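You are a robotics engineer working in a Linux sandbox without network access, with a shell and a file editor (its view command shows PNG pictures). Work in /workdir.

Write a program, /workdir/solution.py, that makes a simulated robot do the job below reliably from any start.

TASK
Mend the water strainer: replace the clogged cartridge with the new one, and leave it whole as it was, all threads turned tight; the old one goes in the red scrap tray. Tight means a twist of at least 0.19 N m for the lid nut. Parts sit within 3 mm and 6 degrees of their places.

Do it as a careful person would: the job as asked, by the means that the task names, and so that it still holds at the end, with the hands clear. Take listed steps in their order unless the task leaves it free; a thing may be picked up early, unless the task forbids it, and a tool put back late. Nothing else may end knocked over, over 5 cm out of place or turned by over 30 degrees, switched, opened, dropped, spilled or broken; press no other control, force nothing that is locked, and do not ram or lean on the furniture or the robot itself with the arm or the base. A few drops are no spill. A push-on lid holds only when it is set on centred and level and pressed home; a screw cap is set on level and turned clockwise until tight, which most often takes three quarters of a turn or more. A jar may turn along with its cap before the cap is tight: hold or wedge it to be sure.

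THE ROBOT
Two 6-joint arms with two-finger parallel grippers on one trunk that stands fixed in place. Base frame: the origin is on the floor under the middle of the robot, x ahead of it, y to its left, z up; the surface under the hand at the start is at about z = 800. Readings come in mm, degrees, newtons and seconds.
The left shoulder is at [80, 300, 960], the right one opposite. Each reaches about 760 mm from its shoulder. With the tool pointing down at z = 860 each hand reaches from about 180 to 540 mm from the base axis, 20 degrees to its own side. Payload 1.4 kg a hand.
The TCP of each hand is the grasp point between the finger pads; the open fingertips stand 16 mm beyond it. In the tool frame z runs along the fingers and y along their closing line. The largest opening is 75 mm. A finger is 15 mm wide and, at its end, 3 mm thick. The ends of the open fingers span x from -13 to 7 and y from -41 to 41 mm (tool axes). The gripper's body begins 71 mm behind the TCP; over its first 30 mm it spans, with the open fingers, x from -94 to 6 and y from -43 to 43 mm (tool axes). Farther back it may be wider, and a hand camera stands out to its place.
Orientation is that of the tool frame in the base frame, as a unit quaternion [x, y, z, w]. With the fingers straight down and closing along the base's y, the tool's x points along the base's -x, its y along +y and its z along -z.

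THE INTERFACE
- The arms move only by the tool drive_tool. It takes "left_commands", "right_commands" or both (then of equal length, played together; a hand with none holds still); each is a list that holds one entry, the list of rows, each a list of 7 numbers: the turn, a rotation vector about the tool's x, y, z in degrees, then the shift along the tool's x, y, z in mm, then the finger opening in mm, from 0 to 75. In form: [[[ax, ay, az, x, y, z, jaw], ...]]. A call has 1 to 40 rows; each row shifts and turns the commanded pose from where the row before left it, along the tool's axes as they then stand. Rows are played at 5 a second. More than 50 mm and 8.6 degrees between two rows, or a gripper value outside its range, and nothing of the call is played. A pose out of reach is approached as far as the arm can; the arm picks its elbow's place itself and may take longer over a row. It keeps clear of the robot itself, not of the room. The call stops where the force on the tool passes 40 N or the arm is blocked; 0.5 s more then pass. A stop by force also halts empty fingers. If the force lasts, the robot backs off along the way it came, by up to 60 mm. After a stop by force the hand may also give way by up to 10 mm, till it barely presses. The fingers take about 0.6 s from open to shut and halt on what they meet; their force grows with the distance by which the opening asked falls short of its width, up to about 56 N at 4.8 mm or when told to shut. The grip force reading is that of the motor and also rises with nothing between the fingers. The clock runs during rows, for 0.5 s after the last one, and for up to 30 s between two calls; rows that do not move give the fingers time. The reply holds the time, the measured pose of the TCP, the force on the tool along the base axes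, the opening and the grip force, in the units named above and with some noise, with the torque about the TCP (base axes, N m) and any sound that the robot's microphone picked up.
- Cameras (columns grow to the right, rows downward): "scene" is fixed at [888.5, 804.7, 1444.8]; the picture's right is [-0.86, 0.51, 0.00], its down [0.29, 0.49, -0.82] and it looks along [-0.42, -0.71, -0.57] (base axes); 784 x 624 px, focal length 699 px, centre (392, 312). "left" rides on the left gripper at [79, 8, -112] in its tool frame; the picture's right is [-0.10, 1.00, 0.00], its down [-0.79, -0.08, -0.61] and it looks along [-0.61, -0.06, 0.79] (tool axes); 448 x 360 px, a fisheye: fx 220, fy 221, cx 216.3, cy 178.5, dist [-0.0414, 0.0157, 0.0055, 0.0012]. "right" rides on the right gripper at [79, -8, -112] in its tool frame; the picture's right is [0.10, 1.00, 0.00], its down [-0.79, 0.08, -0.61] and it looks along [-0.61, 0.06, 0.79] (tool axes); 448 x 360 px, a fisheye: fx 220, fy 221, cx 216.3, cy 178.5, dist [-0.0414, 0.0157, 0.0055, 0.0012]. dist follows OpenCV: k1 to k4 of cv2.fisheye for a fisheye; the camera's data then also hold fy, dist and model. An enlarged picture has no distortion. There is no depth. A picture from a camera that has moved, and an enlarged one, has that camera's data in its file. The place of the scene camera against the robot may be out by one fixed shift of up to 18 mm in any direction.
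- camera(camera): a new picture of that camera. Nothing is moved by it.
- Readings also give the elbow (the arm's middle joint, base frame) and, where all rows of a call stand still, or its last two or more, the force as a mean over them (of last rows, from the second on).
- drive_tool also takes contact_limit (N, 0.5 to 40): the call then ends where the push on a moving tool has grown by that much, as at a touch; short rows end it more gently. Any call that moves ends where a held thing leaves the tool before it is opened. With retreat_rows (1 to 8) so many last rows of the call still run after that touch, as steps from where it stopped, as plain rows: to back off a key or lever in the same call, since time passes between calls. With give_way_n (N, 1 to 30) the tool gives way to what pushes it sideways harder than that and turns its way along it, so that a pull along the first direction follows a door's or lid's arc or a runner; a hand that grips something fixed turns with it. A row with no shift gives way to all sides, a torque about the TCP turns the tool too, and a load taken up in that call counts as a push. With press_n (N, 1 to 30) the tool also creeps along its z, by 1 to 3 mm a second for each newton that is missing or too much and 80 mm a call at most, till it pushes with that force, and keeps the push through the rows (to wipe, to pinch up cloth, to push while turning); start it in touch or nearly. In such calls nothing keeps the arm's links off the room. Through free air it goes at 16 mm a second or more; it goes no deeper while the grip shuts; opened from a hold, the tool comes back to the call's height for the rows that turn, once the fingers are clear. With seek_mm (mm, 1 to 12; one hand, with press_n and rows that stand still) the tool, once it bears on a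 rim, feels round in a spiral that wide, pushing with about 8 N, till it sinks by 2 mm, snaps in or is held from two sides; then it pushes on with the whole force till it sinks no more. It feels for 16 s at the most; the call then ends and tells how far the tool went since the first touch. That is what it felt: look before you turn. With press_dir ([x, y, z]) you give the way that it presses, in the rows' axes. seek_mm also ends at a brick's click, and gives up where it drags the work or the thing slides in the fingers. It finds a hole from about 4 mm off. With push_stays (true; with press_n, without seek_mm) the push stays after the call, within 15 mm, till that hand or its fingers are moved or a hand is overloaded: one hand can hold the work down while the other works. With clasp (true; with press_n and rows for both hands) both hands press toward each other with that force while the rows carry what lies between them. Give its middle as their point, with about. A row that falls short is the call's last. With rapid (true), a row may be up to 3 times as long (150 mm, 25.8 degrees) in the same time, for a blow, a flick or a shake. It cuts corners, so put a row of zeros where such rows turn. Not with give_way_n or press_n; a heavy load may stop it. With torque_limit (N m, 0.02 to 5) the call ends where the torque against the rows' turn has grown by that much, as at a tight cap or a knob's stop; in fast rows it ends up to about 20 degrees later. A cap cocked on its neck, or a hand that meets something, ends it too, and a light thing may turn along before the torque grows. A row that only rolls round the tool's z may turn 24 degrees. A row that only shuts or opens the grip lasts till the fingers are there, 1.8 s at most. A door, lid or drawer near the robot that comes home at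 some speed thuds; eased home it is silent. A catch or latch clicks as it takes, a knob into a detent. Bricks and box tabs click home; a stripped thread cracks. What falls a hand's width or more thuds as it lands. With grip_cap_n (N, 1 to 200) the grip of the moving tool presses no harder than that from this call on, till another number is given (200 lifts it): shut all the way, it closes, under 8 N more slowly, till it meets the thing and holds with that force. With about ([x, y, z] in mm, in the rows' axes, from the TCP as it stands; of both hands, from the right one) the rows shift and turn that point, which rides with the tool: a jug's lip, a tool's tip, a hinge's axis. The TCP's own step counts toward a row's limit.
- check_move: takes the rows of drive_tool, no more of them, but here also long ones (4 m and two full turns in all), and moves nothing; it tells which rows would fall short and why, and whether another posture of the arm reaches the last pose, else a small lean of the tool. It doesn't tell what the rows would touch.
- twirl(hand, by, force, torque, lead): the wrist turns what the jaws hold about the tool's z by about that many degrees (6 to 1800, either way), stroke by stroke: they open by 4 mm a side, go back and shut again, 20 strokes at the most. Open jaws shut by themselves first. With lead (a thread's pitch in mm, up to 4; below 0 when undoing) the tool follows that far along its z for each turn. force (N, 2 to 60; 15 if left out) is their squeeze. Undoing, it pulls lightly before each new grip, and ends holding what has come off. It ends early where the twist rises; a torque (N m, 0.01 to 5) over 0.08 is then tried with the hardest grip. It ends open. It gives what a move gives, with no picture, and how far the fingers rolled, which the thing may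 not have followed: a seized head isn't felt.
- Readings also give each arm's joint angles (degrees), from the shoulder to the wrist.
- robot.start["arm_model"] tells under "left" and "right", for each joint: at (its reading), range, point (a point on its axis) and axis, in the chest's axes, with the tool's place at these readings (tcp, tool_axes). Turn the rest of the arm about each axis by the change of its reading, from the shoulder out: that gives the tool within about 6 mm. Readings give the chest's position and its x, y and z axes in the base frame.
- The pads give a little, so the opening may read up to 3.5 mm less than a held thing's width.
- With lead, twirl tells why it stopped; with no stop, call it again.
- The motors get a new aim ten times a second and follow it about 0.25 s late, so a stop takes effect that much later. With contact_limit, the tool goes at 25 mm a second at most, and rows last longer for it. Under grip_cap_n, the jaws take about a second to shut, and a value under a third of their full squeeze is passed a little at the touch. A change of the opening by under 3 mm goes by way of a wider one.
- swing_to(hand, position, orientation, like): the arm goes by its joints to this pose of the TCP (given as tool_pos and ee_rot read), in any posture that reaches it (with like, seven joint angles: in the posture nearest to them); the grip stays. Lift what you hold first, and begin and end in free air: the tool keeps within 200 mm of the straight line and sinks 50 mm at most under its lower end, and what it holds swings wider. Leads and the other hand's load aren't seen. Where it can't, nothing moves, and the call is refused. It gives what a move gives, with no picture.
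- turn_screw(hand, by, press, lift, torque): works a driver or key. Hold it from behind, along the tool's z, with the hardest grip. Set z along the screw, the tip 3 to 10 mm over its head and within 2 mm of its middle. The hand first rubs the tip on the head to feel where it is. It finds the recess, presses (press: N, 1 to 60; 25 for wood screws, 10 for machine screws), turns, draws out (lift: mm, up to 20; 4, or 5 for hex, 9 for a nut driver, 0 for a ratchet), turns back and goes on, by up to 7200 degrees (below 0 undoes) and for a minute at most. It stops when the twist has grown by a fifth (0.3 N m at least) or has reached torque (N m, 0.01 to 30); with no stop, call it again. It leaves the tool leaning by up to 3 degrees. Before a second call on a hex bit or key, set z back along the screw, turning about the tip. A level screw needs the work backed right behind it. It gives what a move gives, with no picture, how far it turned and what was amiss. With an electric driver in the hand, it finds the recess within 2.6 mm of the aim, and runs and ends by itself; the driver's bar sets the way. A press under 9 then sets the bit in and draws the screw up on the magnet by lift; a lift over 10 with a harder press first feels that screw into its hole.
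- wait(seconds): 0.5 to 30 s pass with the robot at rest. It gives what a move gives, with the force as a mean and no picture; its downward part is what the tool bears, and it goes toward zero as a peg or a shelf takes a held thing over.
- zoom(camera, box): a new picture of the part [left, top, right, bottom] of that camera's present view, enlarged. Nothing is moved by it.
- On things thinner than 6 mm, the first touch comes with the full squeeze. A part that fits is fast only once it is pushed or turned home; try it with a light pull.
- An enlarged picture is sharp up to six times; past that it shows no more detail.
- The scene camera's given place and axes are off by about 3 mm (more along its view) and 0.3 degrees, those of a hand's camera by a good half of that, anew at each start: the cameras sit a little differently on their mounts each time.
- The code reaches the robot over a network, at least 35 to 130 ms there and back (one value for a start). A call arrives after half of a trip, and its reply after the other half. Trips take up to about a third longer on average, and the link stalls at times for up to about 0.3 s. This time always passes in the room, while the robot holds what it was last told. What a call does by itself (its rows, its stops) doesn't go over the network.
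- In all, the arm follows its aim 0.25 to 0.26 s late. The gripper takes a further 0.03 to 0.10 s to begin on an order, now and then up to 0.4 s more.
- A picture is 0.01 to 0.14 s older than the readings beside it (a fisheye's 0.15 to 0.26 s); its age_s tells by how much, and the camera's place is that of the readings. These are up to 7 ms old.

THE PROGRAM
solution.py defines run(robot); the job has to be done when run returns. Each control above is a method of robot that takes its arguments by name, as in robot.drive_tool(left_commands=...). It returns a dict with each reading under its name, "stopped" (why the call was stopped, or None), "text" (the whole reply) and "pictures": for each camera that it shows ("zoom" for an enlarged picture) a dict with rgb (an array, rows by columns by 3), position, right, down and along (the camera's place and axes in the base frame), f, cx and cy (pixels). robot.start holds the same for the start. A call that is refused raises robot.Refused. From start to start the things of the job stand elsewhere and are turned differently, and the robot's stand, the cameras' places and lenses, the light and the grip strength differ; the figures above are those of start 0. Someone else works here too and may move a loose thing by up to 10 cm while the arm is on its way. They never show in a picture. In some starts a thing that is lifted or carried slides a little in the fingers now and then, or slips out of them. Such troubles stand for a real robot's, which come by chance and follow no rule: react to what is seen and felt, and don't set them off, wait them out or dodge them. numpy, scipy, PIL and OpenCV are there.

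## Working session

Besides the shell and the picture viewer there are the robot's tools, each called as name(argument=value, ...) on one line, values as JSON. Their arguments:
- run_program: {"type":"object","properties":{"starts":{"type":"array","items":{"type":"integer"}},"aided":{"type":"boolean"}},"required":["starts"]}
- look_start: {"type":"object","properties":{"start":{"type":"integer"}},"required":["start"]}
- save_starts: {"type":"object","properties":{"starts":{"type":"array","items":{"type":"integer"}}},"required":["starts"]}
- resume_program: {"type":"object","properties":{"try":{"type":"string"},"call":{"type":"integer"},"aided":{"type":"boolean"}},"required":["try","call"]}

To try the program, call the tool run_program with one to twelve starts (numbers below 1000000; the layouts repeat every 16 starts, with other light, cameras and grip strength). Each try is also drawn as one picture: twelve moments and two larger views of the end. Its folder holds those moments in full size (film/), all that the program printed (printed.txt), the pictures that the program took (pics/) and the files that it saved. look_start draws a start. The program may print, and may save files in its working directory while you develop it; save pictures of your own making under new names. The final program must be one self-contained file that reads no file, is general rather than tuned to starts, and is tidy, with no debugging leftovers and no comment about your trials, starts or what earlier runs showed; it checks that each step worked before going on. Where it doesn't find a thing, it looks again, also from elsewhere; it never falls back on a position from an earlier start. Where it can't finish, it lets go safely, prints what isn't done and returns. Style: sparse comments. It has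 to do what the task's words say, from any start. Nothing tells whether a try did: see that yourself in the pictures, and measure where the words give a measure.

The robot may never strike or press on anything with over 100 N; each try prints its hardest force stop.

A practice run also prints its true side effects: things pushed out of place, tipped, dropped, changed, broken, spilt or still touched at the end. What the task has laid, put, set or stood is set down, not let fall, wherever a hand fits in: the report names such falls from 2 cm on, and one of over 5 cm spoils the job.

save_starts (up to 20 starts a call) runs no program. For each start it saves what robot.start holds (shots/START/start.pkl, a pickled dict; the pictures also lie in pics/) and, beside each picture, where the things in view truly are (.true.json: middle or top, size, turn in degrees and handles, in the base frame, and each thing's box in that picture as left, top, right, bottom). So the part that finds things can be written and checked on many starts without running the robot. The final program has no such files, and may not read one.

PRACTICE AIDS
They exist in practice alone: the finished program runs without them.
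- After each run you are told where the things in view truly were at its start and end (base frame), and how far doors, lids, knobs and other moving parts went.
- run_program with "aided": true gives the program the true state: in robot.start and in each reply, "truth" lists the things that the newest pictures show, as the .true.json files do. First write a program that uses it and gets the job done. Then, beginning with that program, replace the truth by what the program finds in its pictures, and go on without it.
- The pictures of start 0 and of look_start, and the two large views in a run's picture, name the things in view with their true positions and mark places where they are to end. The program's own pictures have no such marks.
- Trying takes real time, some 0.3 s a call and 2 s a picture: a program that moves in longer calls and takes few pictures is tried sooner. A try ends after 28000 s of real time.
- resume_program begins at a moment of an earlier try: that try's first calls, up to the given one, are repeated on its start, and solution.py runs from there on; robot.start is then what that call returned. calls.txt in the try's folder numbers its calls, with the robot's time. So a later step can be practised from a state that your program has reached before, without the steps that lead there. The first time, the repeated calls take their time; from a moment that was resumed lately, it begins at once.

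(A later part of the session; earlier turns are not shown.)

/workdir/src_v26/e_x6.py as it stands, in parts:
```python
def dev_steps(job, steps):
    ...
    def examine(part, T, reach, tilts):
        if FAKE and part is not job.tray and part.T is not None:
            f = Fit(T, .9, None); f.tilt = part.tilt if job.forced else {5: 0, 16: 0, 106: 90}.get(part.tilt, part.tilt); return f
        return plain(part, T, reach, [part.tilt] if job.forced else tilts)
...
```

```bash
cd /workdir; sed -i 's/{5: 0, 16: 0, 106: 90}/{5: 0, 18: 0, 108: 90}/' src/e_x6.py; ./mk.sh d_job.py e_x6.py; for n in 3 6; do (FAKE=1 timeout 560 python3 mock.py $n 2>&1 | tail -1 | cut -c1-100; grep -E "TROUBLE|RESTORED|spot|pick" /tmp/mock/$n/out.txt | cut -c1-100 | uniq -f1 | head -30) > /tmp/m$n.txt & done; wait; cat /tmp/m3.txt /tmp/m6.txt
```

```text
3 t 458 calls 244 leaflet 99 {-1: [-1, 0.0]} {'lid': [-0.0, 0.0, 42.0], 'old': [181.0, 12.0, 8.0], '
[25|20] spot the lid [342.5 -37.5] -89 57
[25|20] pick the new cartridge 360 46 -0
[30|31] spot the new cartridge 288 [ 287.5 -440. ] -40 True
[38|48] pick the new cartridge 90 10 -40
[43|58] spot the new cartridge 90 [300.   97.5] -80 False
[51|78] pick the new cartridge 90 10 -80
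[57|94] spot the new cartridge 90 [312.5  85. ] 0 True
[64|106] pick the new cartridge 90 46 0
[69|117] spot the new cartridge 18 [ 275. -390.] -30 False
[76|131] pick the new cartridge 0 10 -45
[81|140] spot the new cartridge [ 357.5 -155. ] -89 45
[88|153] RESTORED 0 
[137|255] spot a nut [ 282.5 -137.5] -89 43
[147|274] pick a nut 360 10 30
[152|283] spot a nut 360 [ 312.5 -465. ] 0 True
[159|297] pick a nut 360 46 -25
[164|307] spot a nut 288 [ 287.5 -452.5] -40 True
[172|322] pick a nut 270 46 -40
[178|335] spot a nut 198 [ 300. -465.] -40 True
[181|340] spot a nut 198 [ 287.5 -490. ] -40 True
[188|351] pick a nut 180 10 -60
[193|361] spot a nut 180 [ 312.5 -465. ] 0 True
[195|365] spot a nut 180 [ 362.5 -477.5] 0 True
[202|375] pick a nut 180 46 0
[207|386] spot a nut 108 [ 287.5 -452.5] -40 True
[215|400] pick a nut 90 46 -40
[221|413] spot a nut 18 [ 275.  -427.5] -20 False
[229|427] pick a nut 0 10 -90
[234|439] spot a nut [ 282.5 -137.5] -89 43
[242|455] RESTORED 0 
6 t 458 calls 238 leaflet 99 {-1: [-1, 0.0]} {'lid': [0.0, 0.0, 42.0], 'old': [195.0, 8.0, 8.0], 'ne
[22|20] spot the lid [335.   42.5] -109 56
[22|20] pick the new cartridge 360 46 -0
[27|31] spot the new cartridge 288 [ 287.5 -390. ] -50 True
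[35|48] pick the new cartridge 90 10 -50
[40|58] spot the new cartridge 90 [300. -90.] -80 False
[48|76] pick the new cartridge 90 10 -80
[54|92] spot the new cartridge 90 [ 362.5 -415. ] 0 True
[61|104] pick the new cartridge 90 10 0
[66|113] spot the new cartridge 90 [ 362.5 -415. ] 0 True
[73|123] pick the new cartridge 90 46 0
[78|134] spot the new cartridge 18 [ 287.5 -352.5] -50 False
[86|149] pick the new cartridge 0 15 -60
[91|158] spot the new cartridge [310. -75.] -109 47
[98|171] RESTORED 0 
[147|274] spot a nut [277.5  92.5] -109 42
[157|292] pick a nut 360 10 15
[162|302] spot a nut 360 [ 287.5 -390. ] 0 True
[169|315] pick a nut 360 46 -50
[174|326] spot a nut 288 [ 287.5 -390. ] -50 True
[182|342] pick a nut 270 46 -50
[188|356] spot a nut 198 [ 275. -440.] -40 True
[196|371] pick a nut 180 46 -50
[202|385] spot a nut 108 [ 287.5 -390. ] -50 True
[210|401] pick a nut 90 46 -50
[216|414] spot a nut 18 [ 287.5 -390. ] -40 False
[224|429] pick a nut 0 10 -45
[229|440] spot a nut [277.5  92.5] -109 42
[236|454] RESTORED 0 
```

run_program(starts=[48,51,52,53,61,62,105,55,59,54], aided=true)

```text
start 48: the program ran to its end; ended at 773 s after 694 calls; force stops 0; side effects: none; picture: runs/027_start48/film.png
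truly, at the start (base frame, mm): strainer body middle [378.0, -104.0, 830.0], turned -77.0 degrees; new cartridge middle [478.0, -89.0, 825.0], turned 152.0 degrees; strainer lid middle [378.0, -104.0, 854.0], turned -77.0 degrees; lid nut middle [365.0, -50.0, 858.0], turned -77.0 degrees; lid nut middle [391.0, -159.0, 858.0], turned -77.0 degrees; red scrap tray top [418.0, 113.0, 804.0], turned -89.0 degrees; strainer leaflet middle [383.0, 401.0, 933.0], turned -91.0 degrees; scrap tray middle [418.0, 113.0, 815.0], turned -89.0 degrees; spares board middle [395.0, -372.0, 810.0], turned -101.0 degrees; green sample pin middle [570.0, 229.0, 831.0], turned -90.0 degrees; silver sample puck middle [570.0, 250.0, 812.0], turned -90.0 degrees; yellow sample pin middle [548.0, 157.0, 831.0], turned -90.0 degrees; white sample pin middle [540.0, 134.0, 831.0], turned -90.0 degrees; yellow sample pin middle [590.0, 244.0, 831.0], turned -90.0 degrees; tool head middle [555.0, -304.0, 825.0], turned 147.0 degrees; green sample pin middle [572.0, 157.0, 831.0], turned -90.0 degrees
truly, at the end (base frame, mm): strainer body middle [378.0, -104.0, 830.0], turned -77.0 degrees; new cartridge middle [271.0, -42.0, 825.0], turned -171.0 degrees; strainer lid middle [378.0, -104.0, 854.0], turned -77.0 degrees; lid nut middle [365.0, -50.0, 858.0], turned -77.0 degrees; lid nut middle [446.0, -47.0, 808.0], turned -160.0 degrees; red scrap tray top [418.0, 113.0, 804.0], turned -89.0 degrees; strainer leaflet middle [383.0, 401.0, 933.0], turned -91.0 degrees; spares board middle [395.0, -372.0, 810.0], turned -101.0 degrees; scrap tray middle [418.0, 113.0, 815.0], turned -89.0 degrees; tool head middle [555.0, -304.0, 825.0], turned 147.0 degrees; left shutter lamp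 middle [552.0, -523.0, 885.0], turned -90.0 degrees; green sample pin middle [570.0, 229.0, 831.0], turned -90.0 degrees; yellow sample pin middle [548.0, 157.0, 831.0], turned -90.0 degrees; x-ray lamp middle [514.0, -600.0, 885.0], turned -90.0 degrees; white sample pin middle [540.0, 134.0, 831.0], turned -90.0 degrees; silver sample puck middle [570.0, 250.0, 812.0], turned -90.0 degrees
truly, parts that move: table top drawer slides from 0 (shut) to 340 (open) mm: 0 at the start, 0 to 0 on the way, 0 at the end; right shutter button slides from 0 (shut) to 3 (open) mm: -0 at the start, -0 to -0 on the way, -0 at the end; left shutter button slides from 0 (shut) to 3 (open) mm: -0 at the start, -0 to -0 on the way, -0 at the end; scan button slides from 0 (shut) to 3 (open) mm: -0 at the start, -0 to -0 on the way, -0 at the end; left mirror knob turns from -150 (shut) to 150 (open) degrees: 0 at the start, 0 to 0 on the way, 0 at the end
The strainer is mended.

start 51: the program ran to its end; ended at 394 s after 307 calls; force stops 0; side effects: none; picture: runs/027_start51/film.png
truly, at the start (base frame, mm): strainer body middle [450.0, -50.0, 830.0], turned -91.0 degrees; new cartridge middle [527.0, -233.0, 825.0], turned -114.0 degrees; strainer lid middle [450.0, -50.0, 854.0], turned -91.0 degrees; lid nut middle [451.0, 6.0, 858.0], turned -91.0 degrees; lid nut middle [448.0, -106.0, 858.0], turned -91.0 degrees; red scrap tray top [435.0, 131.0, 804.0], turned -89.0 degrees; strainer leaflet middle [401.0, 443.0, 933.0], turned -89.0 degrees; scrap tray middle [435.0, 131.0, 815.0], turned -89.0 degrees; spares board middle [396.0, -315.0, 810.0], turned -90.0 degrees; x-ray lamp middle [564.0, -550.0, 885.0], turned -90.0 degrees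; right shutter lamp middle [549.0, -626.0, 885.0], turned -90.0 degrees; yellow sample pin middle [598.0, 207.0, 831.0], turned -90.0 degrees; white sample pin middle [590.0, 184.0, 831.0], turned -90.0 degrees; green sample pin middle [620.0, 279.0, 831.0], turned -90.0 degrees; left shutter lamp middle [602.0, -473.0, 885.0], turned -90.0 degrees; silver sample puck middle [620.0, 300.0, 812.0], turned -90.0 degrees
truly, at the end (base frame, mm): strainer body middle [450.0, -50.0, 830.0], turned -91.0 degrees; new cartridge middle [326.0, 65.0, 825.0], turned 41.0 degrees; strainer lid middle [450.0, -50.0, 854.0], turned -91.0 degrees; lid nut middle [451.0, 6.0, 858.0], turned -91.0 degrees; lid nut middle [309.0, -144.0, 808.0], turned 167.0 degrees; red scrap tray top [435.0, 131.0, 804.0], turned -89.0 degrees; scrap tray middle [435.0, 131.0, 815.0], turned -89.0 degrees; spares board middle [396.0, -315.0, 810.0], turned -90.0 degrees; white sample pin middle [590.0, 184.0, 831.0], turned -90.0 degrees; red sample pin middle [610.0, 169.0, 831.0], turned -90.0 degrees; yellow sample pin middle [598.0, 207.0, 831.0], turned -90.0 degrees; red sample puck middle [610.0, 190.0, 812.0], turned -90.0 degrees; blue sample pin middle [630.0, 184.0, 831.0], turned -90.0 degrees; green sample pin middle [622.0, 207.0, 831.0], turned -90.0 degrees; green sample pin middle [620.0, 279.0, 831.0], turned -90.0 degrees; strainer leaflet middle [401.0, 443.0, 933.0], turned -89.0 degrees
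truly, parts that move: table top drawer slides from 0 (shut) to 340 (open) mm: 0 at the start, 0 to 0 on the way, 0 at the end; right shutter button slides from 0 (shut) to 3 (open) mm: -0 at the start, -0 to -0 on the way, -0 at the end; left shutter button slides from 0 (shut) to 3 (open) mm: -0 at the start, -0 to -0 on the way, -0 at the end; scan button slides from 0 (shut) to 3 (open) mm: -0 at the start, -0 to -0 on the way, -0 at the end; voltage dial turns from 0 (shut) to 270 (open) degrees: 270 at the start, 270 to 270 on the way, 270 at the end; left mirror knob turns from -150 (shut) to 150 (open) degrees: 0 at the start, 0 to 0 on the way, 0 at the end
Stopped: 75.2 is not a number from 0 to 75. Not done: tumble nut, restore nut, drop nut on lid, restore nut, drop new, restore new.
While clearing away: 75.2 is not a number from 0 to 75
While clearing away: 75.2 is not a number from 0 to 75
While clearing away: 75.2 is not a number from 0 to 75
While clearing away: 75.2 is not a number from 0 to 75

start 52: the program ran to its end; ended at 543 s after 345 calls; force stops 0; side effects: none; picture: runs/027_start52/film.png
truly, at the start (base frame, mm): strainer body middle [462.0, -107.0, 830.0], turned -99.0 degrees; new cartridge middle [312.0, -47.0, 825.0], turned -160.0 degrees; strainer lid middle [462.0, -107.0, 854.0], turned -99.0 degrees; lid nut middle [470.0, -52.0, 858.0], turned -99.0 degrees; lid nut middle [453.0, -162.0, 858.0], turned -99.0 degrees; red scrap tray top [371.0, 102.0, 804.0], turned -97.0 degrees; strainer leaflet middle [361.0, 402.0, 933.0], turned -96.0 degrees; scrap tray middle [371.0, 102.0, 815.0], turned -97.0 degrees; spares board middle [392.0, -352.0, 810.0], turned -89.0 degrees; x-ray lamp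 middle [513.0, -600.0, 885.0], turned -90.0 degrees; green sample pin middle [570.0, 229.0, 831.0], turned -90.0 degrees; left shutter lamp middle [552.0, -523.0, 885.0], turned -90.0 degrees; silver sample puck middle [570.0, 250.0, 812.0], turned -90.0 degrees; yellow sample pin middle [548.0, 157.0, 831.0], turned -90.0 degrees; right shutter lamp middle [498.0, -676.0, 885.0], turned -90.0 degrees; white sample pin middle [540.0, 133.0, 831.0], turned -90.0 degrees
truly, at the end (base frame, mm): strainer body middle [462.0, -107.0, 830.0], turned -99.0 degrees; new cartridge middle [386.0, -45.0, 825.0], turned -179.0 degrees; strainer lid middle [462.0, -107.0, 854.0], turned -99.0 degrees; lid nut middle [470.0, -52.0, 858.0], turned -99.0 degrees; lid nut middle [288.0, -105.0, 808.0], turned 144.0 degrees; red scrap tray top [371.0, 102.0, 804.0], turned -97.0 degrees; strainer leaflet middle [361.0, 402.0, 933.0], turned -96.0 degrees; spares board middle [392.0, -352.0, 810.0], turned -89.0 degrees; scrap tray middle [371.0, 102.0, 815.0], turned -97.0 degrees; tool head middle [555.0, -304.0, 825.0], turned 147.0 degrees; left shutter lamp middle [552.0, -523.0, 885.0], turned -90.0 degrees; green sample pin middle [570.0, 229.0, 831.0], turned -90.0 degrees; yellow sample pin middle [548.0, 157.0, 831.0], turned -90.0 degrees; x-ray lamp middle [513.0, -600.0, 885.0], turned -90.0 degrees; silver sample puck middle [570.0, 250.0, 812.0], turned -90.0 degrees; white sample pin middle [540.0, 133.0, 831.0], turned -90.0 degrees
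truly, parts that move: table top drawer slides from 0 (shut) to 340 (open) mm: 0 at the start, 0 to 0 on the way, 0 at the end; right shutter button slides from 0 (shut) to 3 (open) mm: -0 at the start, -0 to -0 on the way, -0 at the end; left shutter button slides from 0 (shut) to 3 (open) mm: -0 at the start, -0 to -0 on the way, -0 at the end; scan button slides from 0 (shut) to 3 (open) mm: -0 at the start, -0 to -0 on the way, -0 at the end; voltage dial turns from 0 (shut) to 270 (open) degrees: 270 at the start, 270 to 270 on the way, 270 at the end; cold stream switch turns from 0 (shut) to 90 (open) degrees: 90 at the start, 90 to 90 on the way, 90 at the end; left mirror knob turns from -150 (shut) to 150 (open) degrees: 0 at the start, 0 to 0 on the way, 0 at the end
The strainer is mended.

start 53: the program ran to its end; ended at 840 s after 1008 calls; force stops 0; side effects: none; picture: runs/027_start53/film.png
truly, at the start (base frame, mm): strainer body middle [443.0, 91.0, 830.0], turned -103.0 degrees; new cartridge middle [317.0, 32.0, 825.0], turned 155.0 degrees; strainer lid middle [443.0, 91.0, 854.0], turned -103.0 degrees; lid nut middle [455.0, 145.0, 858.0], turned -103.0 degrees; lid nut middle [430.0, 36.0, 858.0], turned -103.0 degrees; red scrap tray top [406.0, 288.0, 804.0], turned -100.0 degrees; spares board middle [398.0, -171.0, 810.0], turned -85.0 degrees; x-ray lamp middle [514.0, -400.0, 885.0], turned -90.0 degrees; left shutter lamp middle [552.0, -323.0, 885.0], turned -90.0 degrees; right shutter lamp middle [499.0, -476.0, 885.0], turned -90.0 degrees; scrap tray middle [406.0, 288.0, 815.0], turned -100.0 degrees; tool head middle [555.0, -104.0, 825.0], turned 147.0 degrees; left mirror knob middle [640.0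, -337.0, 1039.0], turned to 0.0 degrees (shut -150.0, open 150.0); white sample pin middle [540.0, 334.0, 831.0], turned -90.0 degrees; yellow sample pin middle [548.0, 357.0, 831.0], turned -90.0 degrees; red sample pin middle [560.0, 319.0, 831.0], turned -90.0 degrees
truly, at the end (base frame, mm): strainer body middle [443.0, 91.0, 830.0], turned -103.0 degrees; new cartridge middle [310.0, -372.0, 825.0], turned -110.0 degrees; strainer lid middle [443.0, 91.0, 854.0], turned -103.0 degrees; lid nut middle [455.0, 145.0, 858.0], turned -103.0 degrees; lid nut middle [430.0, 36.0, 858.0], turned -103.0 degrees; red scrap tray top [406.0, 288.0, 804.0], turned -100.0 degrees; scrap tray middle [406.0, 288.0, 815.0], turned -100.0 degrees; x-ray lamp middle [514.0, -400.0, 885.0], turned -90.0 degrees; spares board middle [398.0, -171.0, 810.0], turned -85.0 degrees; right shutter lamp middle [499.0, -476.0, 885.0], turned -90.0 degrees; left shutter lamp middle [552.0, -323.0, 885.0], turned -90.0 degrees; white sample pin middle [540.0, 334.0, 831.0], turned -90.0 degrees; strainer leaflet middle [371.0, 614.0, 933.0], turned -90.0 degrees; yellow sample pin middle [548.0, 357.0, 831.0], turned -90.0 degrees; red sample pin middle [560.0, 319.0, 831.0], turned -90.0 degrees; red sample puck middle [560.0, 340.0, 812.0], turned -90.0 degrees
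truly, parts that move: left mirror knob turns from -150 (shut) to 150 (open) degrees: 0 at the start, 0 to 0 on the way, 0 at the end; right shutter button slides from 0 (shut) to 3 (open) mm: -0 at the start, -0 to -0 on the way, -0 at the end; scan button slides from 0 (shut) to 3 (open) mm: -0 at the start, -0 to -0 on the way, -0 at the end; left shutter button slides from 0 (shut) to 3 (open) mm: -0 at the start, -0 to -0 on the way, -0 at the end
Stopped: the new cartridge is not where it was. Not done: restore new, take off the first nut, tumble nut, restore nut, drop nut on lid, restore nut, drop new, restore new.

start 61: the program ran to its end; ended at 1051 s after 1034 calls; force stops 0; side effects: left lamp tipped; xray lamp tipped; xray lamp was pushed out of place; left lamp was pushed out of place; picture: runs/027_start61/film.png
truly, at the start (base frame, mm): strainer body middle [472.0, 77.0, 830.0], turned -120.0 degrees; new cartridge middle [392.0, -111.0, 831.0], turned -97.0 degrees; strainer lid middle [472.0, 77.0, 854.0], turned -120.0 degrees; lid nut middle [500.0, 126.0, 858.0], turned -120.0 degrees; lid nut middle [444.0, 29.0, 858.0], turned -120.0 degrees; red scrap tray top [369.0, 265.0, 804.0], turned -104.0 degrees; spares board middle [340.0, -165.0, 810.0], turned -97.0 degrees; left shutter lamp middle [552.0, -373.0, 885.0], turned -90.0 degrees; x-ray lamp middle [514.0, -450.0, 885.0], turned -90.0 degrees; right shutter lamp middle [499.0, -526.0, 885.0], turned -90.0 degrees; tool head middle [555.0, -154.0, 825.0], turned 147.0 degrees; scrap tray middle [369.0, 265.0, 815.0], turned -104.0 degrees; left mirror knob middle [640.0, -387.0, 1039.0], turned to 0.0 degrees (shut -150.0, open 150.0); white sample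 pin middle [540.0, 284.0, 831.0], turned -90.0 degrees; red sample pin middle [560.0, 269.0, 831.0], turned -90.0 degrees; yellow sample pin middle [548.0, 307.0, 831.0], turned -90.0 degrees
truly, at the end (base frame, mm): strainer body middle [472.0, 77.0, 830.0], turned -120.0 degrees; new cartridge middle [335.0, 8.0, 825.0], turned -144.0 degrees; strainer lid middle [472.0, 77.0, 854.0], turned -120.0 degrees; lid nut middle [500.0, 126.0, 858.0], turned -120.0 degrees; lid nut middle [402.0, -427.0, 810.0], turned 132.0 degrees; red scrap tray top [369.0, 265.0, 804.0], turned -104.0 degrees; scrap tray middle [369.0, 265.0, 815.0], turned -104.0 degrees; spares board middle [340.0, -165.0, 810.0], turned -97.0 degrees; strainer leaflet middle [344.0, 570.0, 933.0], turned -91.0 degrees; right shutter lamp middle [502.0, -531.0, 885.0], turned -87.0 degrees; left shutter lamp middle [559.0, -244.0, 824.0], turned 29.0 degrees; white sample pin middle [540.0, 284.0, 831.0], turned -90.0 degrees; x-ray lamp middle [498.0, -480.0, 824.0], turned 60.0 degrees; yellow sample pin middle [548.0, 307.0, 831.0], turned -90.0 degrees; red sample pin middle [560.0, 269.0, 831.0], turned -90.0 degrees; red sample puck middle [560.0, 290.0, 812.0], turned -90.0 degrees
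truly, parts that move: left mirror knob turns from -150 (shut) to 150 (open) degrees: 0 at the start, 0 to 0 on the way, 0 at the end; right shutter button slides from 0 (shut) to 3 (open) mm: -0 at the start, -0 to -0 on the way, -0 at the end; scan button slides from 0 (shut) to 3 (open) mm: -0 at the start, -0 to -0 on the way, -0 at the end; left shutter button slides from 0 (shut) to 3 (open) mm: -0 at the start, -0 to -0 on the way, -0 at the end; right mirror knob turns from -150 (shut) to 150 (open) degrees: 40 at the start, 40 to 40 on the way, 40 at the end
Stopped: a nut is not to be seen. Not done: restore nut, drop new, restore new.

start 62: the program ran to its end; ended at 769 s after 683 calls; force stops 0; side effects: none; picture: runs/027_start62/film.png
truly, at the start (base frame, mm): strainer body middle [375.0, 6.0, 830.0], turned -107.0 degrees; new cartridge middle [464.0, 20.0, 825.0], turned 3.0 degrees; strainer lid middle [375.0, 6.0, 854.0], turned -107.0 degrees; lid nut middle [392.0, 60.0, 858.0], turned -107.0 degrees; lid nut middle [359.0, -47.0, 858.0], turned -107.0 degrees; red scrap tray top [341.0, 218.0, 804.0], turned -91.0 degrees; spares board middle [383.0, -274.0, 810.0], turned -103.0 degrees; left shutter lamp middle [552.0, -423.0, 885.0], turned -90.0 degrees; tool head middle [555.0, -204.0, 825.0], turned 147.0 degrees; scrap tray middle [341.0, 218.0, 815.0], turned -91.0 degrees; x-ray lamp middle [514.0, -500.0, 885.0], turned -90.0 degrees; right shutter lamp middle [499.0, -576.0, 885.0], turned -90.0 degrees; left mirror knob middle [640.0, -437.0, 1039.0], turned to 0.0 degrees (shut -150.0, open 150.0); white sample pin middle [540.0, 234.0, 831.0], turned -90.0 degrees; yellow sample pin middle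 [548.0, 257.0, 831.0], turned -90.0 degrees; red sample pin middle [560.0, 219.0, 831.0], turned -90.0 degrees
truly, at the end (base frame, mm): strainer body middle [375.0, 6.0, 830.0], turned -107.0 degrees; new cartridge middle [292.0, 34.0, 825.0], turned 11.0 degrees; strainer lid middle [375.0, 6.0, 854.0], turned -107.0 degrees; lid nut middle [392.0, 60.0, 858.0], turned -107.0 degrees; lid nut middle [269.0, -49.0, 808.0], turned 153.0 degrees; red scrap tray top [341.0, 218.0, 804.0], turned -91.0 degrees; spares board middle [383.0, -274.0, 810.0], turned -103.0 degrees; scrap tray middle [341.0, 218.0, 815.0], turned -91.0 degrees; strainer leaflet middle [371.0, 513.0, 933.0], turned -91.0 degrees; left shutter lamp middle [552.0, -423.0, 885.0], turned -90.0 degrees; x-ray lamp middle [514.0, -500.0, 885.0], turned -90.0 degrees; right shutter lamp middle [499.0, -576.0, 885.0], turned -90.0 degrees; white sample pin middle [540.0, 234.0, 831.0], turned -90.0 degrees; yellow sample pin middle [548.0, 257.0, 831.0], turned -90.0 degrees; tool head middle [555.0, -204.0, 825.0], turned 147.0 degrees; red sample pin middle [560.0, 219.0, 831.0], turned -90.0 degrees
truly, parts that move: left mirror knob turns from -150 (shut) to 150 (open) degrees: 0 at the start, 0 to 0 on the way, 0 at the end; right shutter button slides from 0 (shut) to 3 (open) mm: -0 at the start, -0 to -0 on the way, -0 at the end; left shutter button slides from 0 (shut) to 3 (open) mm: -0 at the start, -0 to -0 on the way, -0 at the end; scan button slides from 0 (shut) to 3 (open) mm: -0 at the start, -0 to -0 on the way, -0 at the end; right mirror knob turns from -150 (shut) to 150 (open) degrees: 40 at the start, 40 to 40 on the way, 40 at the end
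The strainer is mended.

start 105: the program ran to its end; ended at 1115 s after 918 calls; force stops 1, the hardest at 40 N; side effects: none; picture: runs/027_start105/film.png
truly, at the start (base frame, mm): strainer body middle [361.0, 25.0, 830.0], turned -29.0 degrees; new cartridge middle [479.0, -139.0, 825.0], turned 15.0 degrees; strainer lid middle [361.0, 25.0, 854.0], turned -29.0 degrees; lid nut middle [312.0, 52.0, 858.0], turned -29.0 degrees; lid nut middle [410.0, -2.0, 858.0], turned -29.0 degrees; red scrap tray top [411.0, 198.0, 804.0], turned -88.0 degrees; spares board middle [328.0, -168.0, 810.0], turned -90.0 degrees; scrap tray middle [411.0, 198.0, 815.0], turned -88.0 degrees; tool head middle [555.0, -204.0, 825.0], turned 147.0 degrees; white sample pin middle [540.0, 233.0, 831.0], turned -90.0 degrees; red sample pin middle [560.0, 219.0, 831.0], turned -90.0 degrees; yellow sample pin middle [548.0, 257.0, 831.0], turned -90.0 degrees; red sample puck middle [560.0, 240.0, 812.0], turned -90.0 degrees; blue sample pin middle [580.0, 233.0, 831.0], turned -90.0 degrees; green sample pin middle [572.0, 257.0, 831.0], turned -90.0 degrees; strainer leaflet middle [358.0, 495.0, 933.0], turned -88.0 degrees
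truly, at the end (base frame, mm): strainer body middle [361.0, 25.0, 830.0], turned -29.0 degrees; new cartridge middle [268.0, -26.0, 825.0], turned 55.0 degrees; strainer lid middle [361.0, 26.0, 854.0], turned -29.0 degrees; lid nut middle [312.0, 53.0, 858.0], turned -29.0 degrees; lid nut middle [392.0, 12.0, 858.0], turned -118.0 degrees; red scrap tray top [411.0, 198.0, 804.0], turned -88.0 degrees; strainer leaflet middle [358.0, 495.0, 933.0], turned -88.0 degrees; spares board middle [328.0, -168.0, 810.0], turned -90.0 degrees; scrap tray middle [411.0, 198.0, 815.0], turned -88.0 degrees; x-ray lamp middle [513.0, -500.0, 885.0], turned -90.0 degrees; left shutter lamp middle [552.0, -423.0, 885.0], turned -90.0 degrees; white sample pin middle [540.0, 233.0, 831.0], turned -90.0 degrees; right shutter lamp middle [499.0, -576.0, 885.0], turned -90.0 degrees; yellow sample pin middle [548.0, 257.0, 831.0], turned -90.0 degrees; red sample pin middle [560.0, 219.0, 831.0], turned -90.0 degrees; green sample pin middle [570.0, 329.0, 831.0], turned -90.0 degrees
truly, parts that move: scan button slides from 0 (shut) to 3 (open) mm: -0 at the start, -0 to -0 on the way, -0 at the end; right shutter button slides from 0 (shut) to 3 (open) mm: -0 at the start, -0 to -0 on the way, -0 at the end; voltage dial turns from 0 (shut) to 270 (open) degrees: 270 at the start, 270 to 270 on the way, 270 at the end; left shutter button slides from 0 (shut) to 3 (open) mm: -0 at the start, -0 to -0 on the way, -0 at the end; cold stream switch turns from 0 (shut) to 90 (open) degrees: 90 at the start, 90 to 90 on the way, 90 at the end; left mirror knob turns from -150 (shut) to 150 (open) degrees: 0 at the start, 0 to 0 on the way, 0 at the end; right mirror knob turns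 from -150 (shut) to 150 (open) degrees: 40 at the start, 40 to 40 on the way, 40 at the end
Stopped: the fingers do not get round the part. Not done: restore nut, drop new, restore new.

start 55: the program ran to its end; ended at 1284 s after 1374 calls; force stops 0; side effects: strainer cartridge on the floor; picture: runs/027_start55/film.png
truly, at the start (base frame, mm): strainer body middle [432.0, 11.0, 830.0], turned -70.0 degrees; new cartridge middle [456.0, -204.0, 831.0], turned -73.0 degrees; strainer lid middle [432.0, 11.0, 854.0], turned -70.0 degrees; lid nut middle [413.0, 64.0, 858.0], turned -70.0 degrees; lid nut middle [451.0, -41.0, 858.0], turned -70.0 degrees; red scrap tray top [409.0, 205.0, 804.0], turned -92.0 degrees; scrap tray middle [409.0, 205.0, 815.0], turned -92.0 degrees; spares board middle [430.0, -274.0, 810.0], turned -73.0 degrees; white sample pin middle [590.0, 234.0, 831.0], turned -90.0 degrees; yellow sample pin middle [598.0, 257.0, 831.0], turned -90.0 degrees; red sample pin middle [610.0, 219.0, 831.0], turned -90.0 degrees; left shutter lamp middle [602.0, -423.0, 885.0], turned -90.0 degrees; red sample puck middle [610.0, 240.0, 812.0], turned -90.0 degrees; green sample pin middle [622.0, 257.0, 831.0], turned -90.0 degrees; tool head middle [605.0, -204.0, 825.0], turned 147.0 degrees; blue sample pin middle [630.0, 234.0, 831.0], turned -90.0 degrees
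truly, at the end (base frame, mm): strainer body middle [432.0, 11.0, 830.0], turned -70.0 degrees; new cartridge middle [318.0, -125.0, 16.0], turned 15.0 degrees; strainer lid middle [432.0, 11.0, 854.0], turned -70.0 degrees; lid nut middle [413.0, 64.0, 858.0], turned -70.0 degrees; lid nut middle [381.0, -113.0, 808.0], turned -105.0 degrees; red scrap tray top [409.0, 205.0, 804.0], turned -92.0 degrees; spares board middle [430.0, -274.0, 810.0], turned -73.0 degrees; scrap tray middle [409.0, 205.0, 815.0], turned -92.0 degrees; strainer leaflet middle [418.0, 500.0, 933.0], turned -91.0 degrees; x-ray lamp middle [564.0, -500.0, 885.0], turned -90.0 degrees; left shutter lamp middle [602.0, -423.0, 885.0], turned -90.0 degrees; right shutter lamp middle [549.0, -576.0, 885.0], turned -90.0 degrees; tool head middle [605.0, -204.0, 825.0], turned 147.0 degrees; white sample pin middle [590.0, 234.0, 831.0], turned -90.0 degrees; yellow sample pin middle [598.0, 257.0, 831.0], turned -90.0 degrees
truly, parts that move: right shutter button slides from 0 (shut) to 3 (open) mm: -0 at the start, -0 to -0 on the way, -0 at the end; scan button slides from 0 (shut) to 3 (open) mm: -0 at the start, -0 to -0 on the way, -0 at the end; left mirror knob turns from -150 (shut) to 150 (open) degrees: 0 at the start, 0 to 0 on the way, 0 at the end; voltage dial turns from 0 (shut) to 270 (open) degrees: 270 at the start, 270 to 270 on the way, 270 at the end; left shutter button slides from 0 (shut) to 3 (open) mm: -0 at the start, -0 to -0 on the way, -0 at the end
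Stopped: the new cartridge is not to be seen. Not done: restore new.

start 59: the program ran to its end; ended at 1007 s after 687 calls; force stops 0; side effects: none; picture: runs/027_start59/film.png
truly, at the start (base frame, mm): strainer body middle [402.0, 49.0, 830.0], turned -47.0 degrees; new cartridge middle [529.0, 4.0, 825.0], turned -101.0 degrees; strainer lid middle [402.0, 49.0, 854.0], turned -47.0 degrees; lid nut middle [364.0, 90.0, 858.0], turned -47.0 degrees; lid nut middle [441.0, 8.0, 858.0], turned -47.0 degrees; red scrap tray top [392.0, 242.0, 804.0], turned -106.0 degrees; spares board middle [395.0, -216.0, 810.0], turned -94.0 degrees; left shutter lamp middle [602.0, -373.0, 885.0], turned -90.0 degrees; x-ray lamp middle [564.0, -450.0, 885.0], turned -90.0 degrees; scrap tray middle [392.0, 242.0, 815.0], turned -106.0 degrees; right shutter lamp middle [549.0, -526.0, 885.0], turned -90.0 degrees; tool head middle [605.0, -154.0, 825.0], turned 147.0 degrees; left mirror knob middle [690.0, -387.0, 1039.0], turned to 0.0 degrees (shut -150.0, open 150.0); white sample pin middle [590.0, 284.0, 831.0], turned -90.0 degrees; strainer leaflet middle [394.0, 547.0, 933.0], turned -92.0 degrees; yellow sample pin middle [598.0, 307.0, 831.0], turned -90.0 degrees
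truly, at the end (base frame, mm): strainer body middle [402.0, 49.0, 830.0], turned -47.0 degrees; new cartridge middle [343.0, 34.0, 816.0], turned 120.0 degrees; strainer lid middle [402.0, 49.0, 854.0], turned -48.0 degrees; lid nut middle [364.0, 91.0, 858.0], turned -47.0 degrees; lid nut middle [461.0, 129.0, 808.0], turned 112.0 degrees; red scrap tray top [392.0, 242.0, 804.0], turned -106.0 degrees; scrap tray middle [392.0, 242.0, 815.0], turned -106.0 degrees; spares board middle [395.0, -216.0, 810.0], turned -94.0 degrees; strainer leaflet middle [394.0, 547.0, 933.0], turned -92.0 degrees; x-ray lamp middle [564.0, -450.0, 885.0], turned -90.0 degrees; left shutter lamp middle [602.0, -373.0, 885.0], turned -90.0 degrees; right shutter lamp middle [549.0, -526.0, 885.0], turned -90.0 degrees; white sample pin middle [590.0, 284.0, 831.0], turned -90.0 degrees; yellow sample pin middle [598.0, 307.0, 831.0], turned -90.0 degrees; red sample pin middle [610.0, 269.0, 831.0], turned -90.0 degrees; red sample puck middle [610.0, 290.0, 812.0], turned -90.0 degrees
truly, parts that move: left mirror knob turns from -150 (shut) to 150 (open) degrees: 0 at the start, 0 to 0 on the way, 0 at the end; right shutter button slides from 0 (shut) to 3 (open) mm: -0 at the start, -0 to -0 on the way, -0 at the end; scan button slides from 0 (shut) to 3 (open) mm: -0 at the start, -0 to -0 on the way, -0 at the end; left shutter button slides from 0 (shut) to 3 (open) mm: -0 at the start, -0 to -0 on the way, -0 at the end; voltage dial turns from 0 (shut) to 270 (open) degrees: 270 at the start, 270 to 270 on the way, 270 at the end; cold stream switch turns from 0 (shut) to 90 (open) degrees: 90 at the start, 90 to 90 on the way, 90 at the end; x-ray off button slides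 from 0 (shut) to 3 (open) mm: -0 at the start, -0 to -0 on the way, -0 at the end
Stopped: the fingers do not get round the part. Not done: restore new.

start 54: the program ran to its end; ended at 776 s after 656 calls; force stops 0; side effects: none; picture: runs/027_start54/film.png
truly, at the start (base frame, mm): strainer body middle [430.0, 13.0, 830.0], turned -109.0 degrees; new cartridge middle [527.0, -182.0, 825.0], turned 171.0 degrees; strainer lid middle [430.0, 13.0, 854.0], turned -109.0 degrees; lid nut middle [448.0, 65.0, 858.0], turned -109.0 degrees; lid nut middle [411.0, -40.0, 858.0], turned -109.0 degrees; red scrap tray top [415.0, 208.0, 804.0], turned -88.0 degrees; scrap tray middle [415.0, 208.0, 815.0], turned -88.0 degrees; spares board middle [403.0, -239.0, 810.0], turned -82.0 degrees; tool head middle [605.0, -204.0, 825.0], turned 147.0 degrees; white sample pin middle [590.0, 233.0, 831.0], turned -90.0 degrees; red sample pin middle [610.0, 219.0, 831.0], turned -90.0 degrees; yellow sample pin middle [598.0, 257.0, 831.0], turned -90.0 degrees; red sample puck middle [610.0, 240.0, 812.0], turned -90.0 degrees; strainer leaflet middle [410.0, 513.0, 933.0], turned -92.0 degrees; blue sample pin middle [630.0, 233.0, 831.0], turned -90.0 degrees; green sample pin middle [622.0, 257.0, 831.0], turned -90.0 degrees
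truly, at the end (base frame, mm): strainer body middle [430.0, 13.0, 830.0], turned -109.0 degrees; new cartridge middle [313.0, -101.0, 825.0], turned 76.0 degrees; strainer lid middle [430.0, 13.0, 854.0], turned -109.0 degrees; lid nut middle [448.0, 65.0, 858.0], turned -109.0 degrees; lid nut middle [374.0, -385.0, 808.0], turned 77.0 degrees; red scrap tray top [415.0, 208.0, 804.0], turned -88.0 degrees; spares board middle [403.0, -239.0, 810.0], turned -82.0 degrees; scrap tray middle [415.0, 208.0, 815.0], turned -88.0 degrees; strainer leaflet middle [410.0, 513.0, 933.0], turned -92.0 degrees; x-ray lamp middle [563.0, -500.0, 885.0], turned -90.0 degrees; left shutter lamp middle [602.0, -423.0, 885.0], turned -90.0 degrees; right shutter lamp middle [549.0, -576.0, 885.0], turned -90.0 degrees; white sample pin middle [590.0, 233.0, 831.0], turned -90.0 degrees; yellow sample pin middle [598.0, 257.0, 831.0], turned -90.0 degrees; red sample pin middle [610.0, 219.0, 831.0], turned -90.0 degrees; red sample puck middle [610.0, 240.0, 812.0], turned -90.0 degrees
truly, parts that move: right shutter button slides from 0 (shut) to 3 (open) mm: -0 at the start, -0 to -0 on the way, -0 at the end; scan button slides from 0 (shut) to 3 (open) mm: -0 at the start, -0 to -0 on the way, -0 at the end; voltage dial turns from 0 (shut) to 270 (open) degrees: 270 at the start, 270 to 270 on the way, 270 at the end; left mirror knob turns from -150 (shut) to 150 (open) degrees: 0 at the start, 0 to 0 on the way, 0 at the end; left shutter button slides from 0 (shut) to 3 (open) mm: -0 at the start, -0 to -0 on the way, -0 at the end
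The strainer is mended.
```

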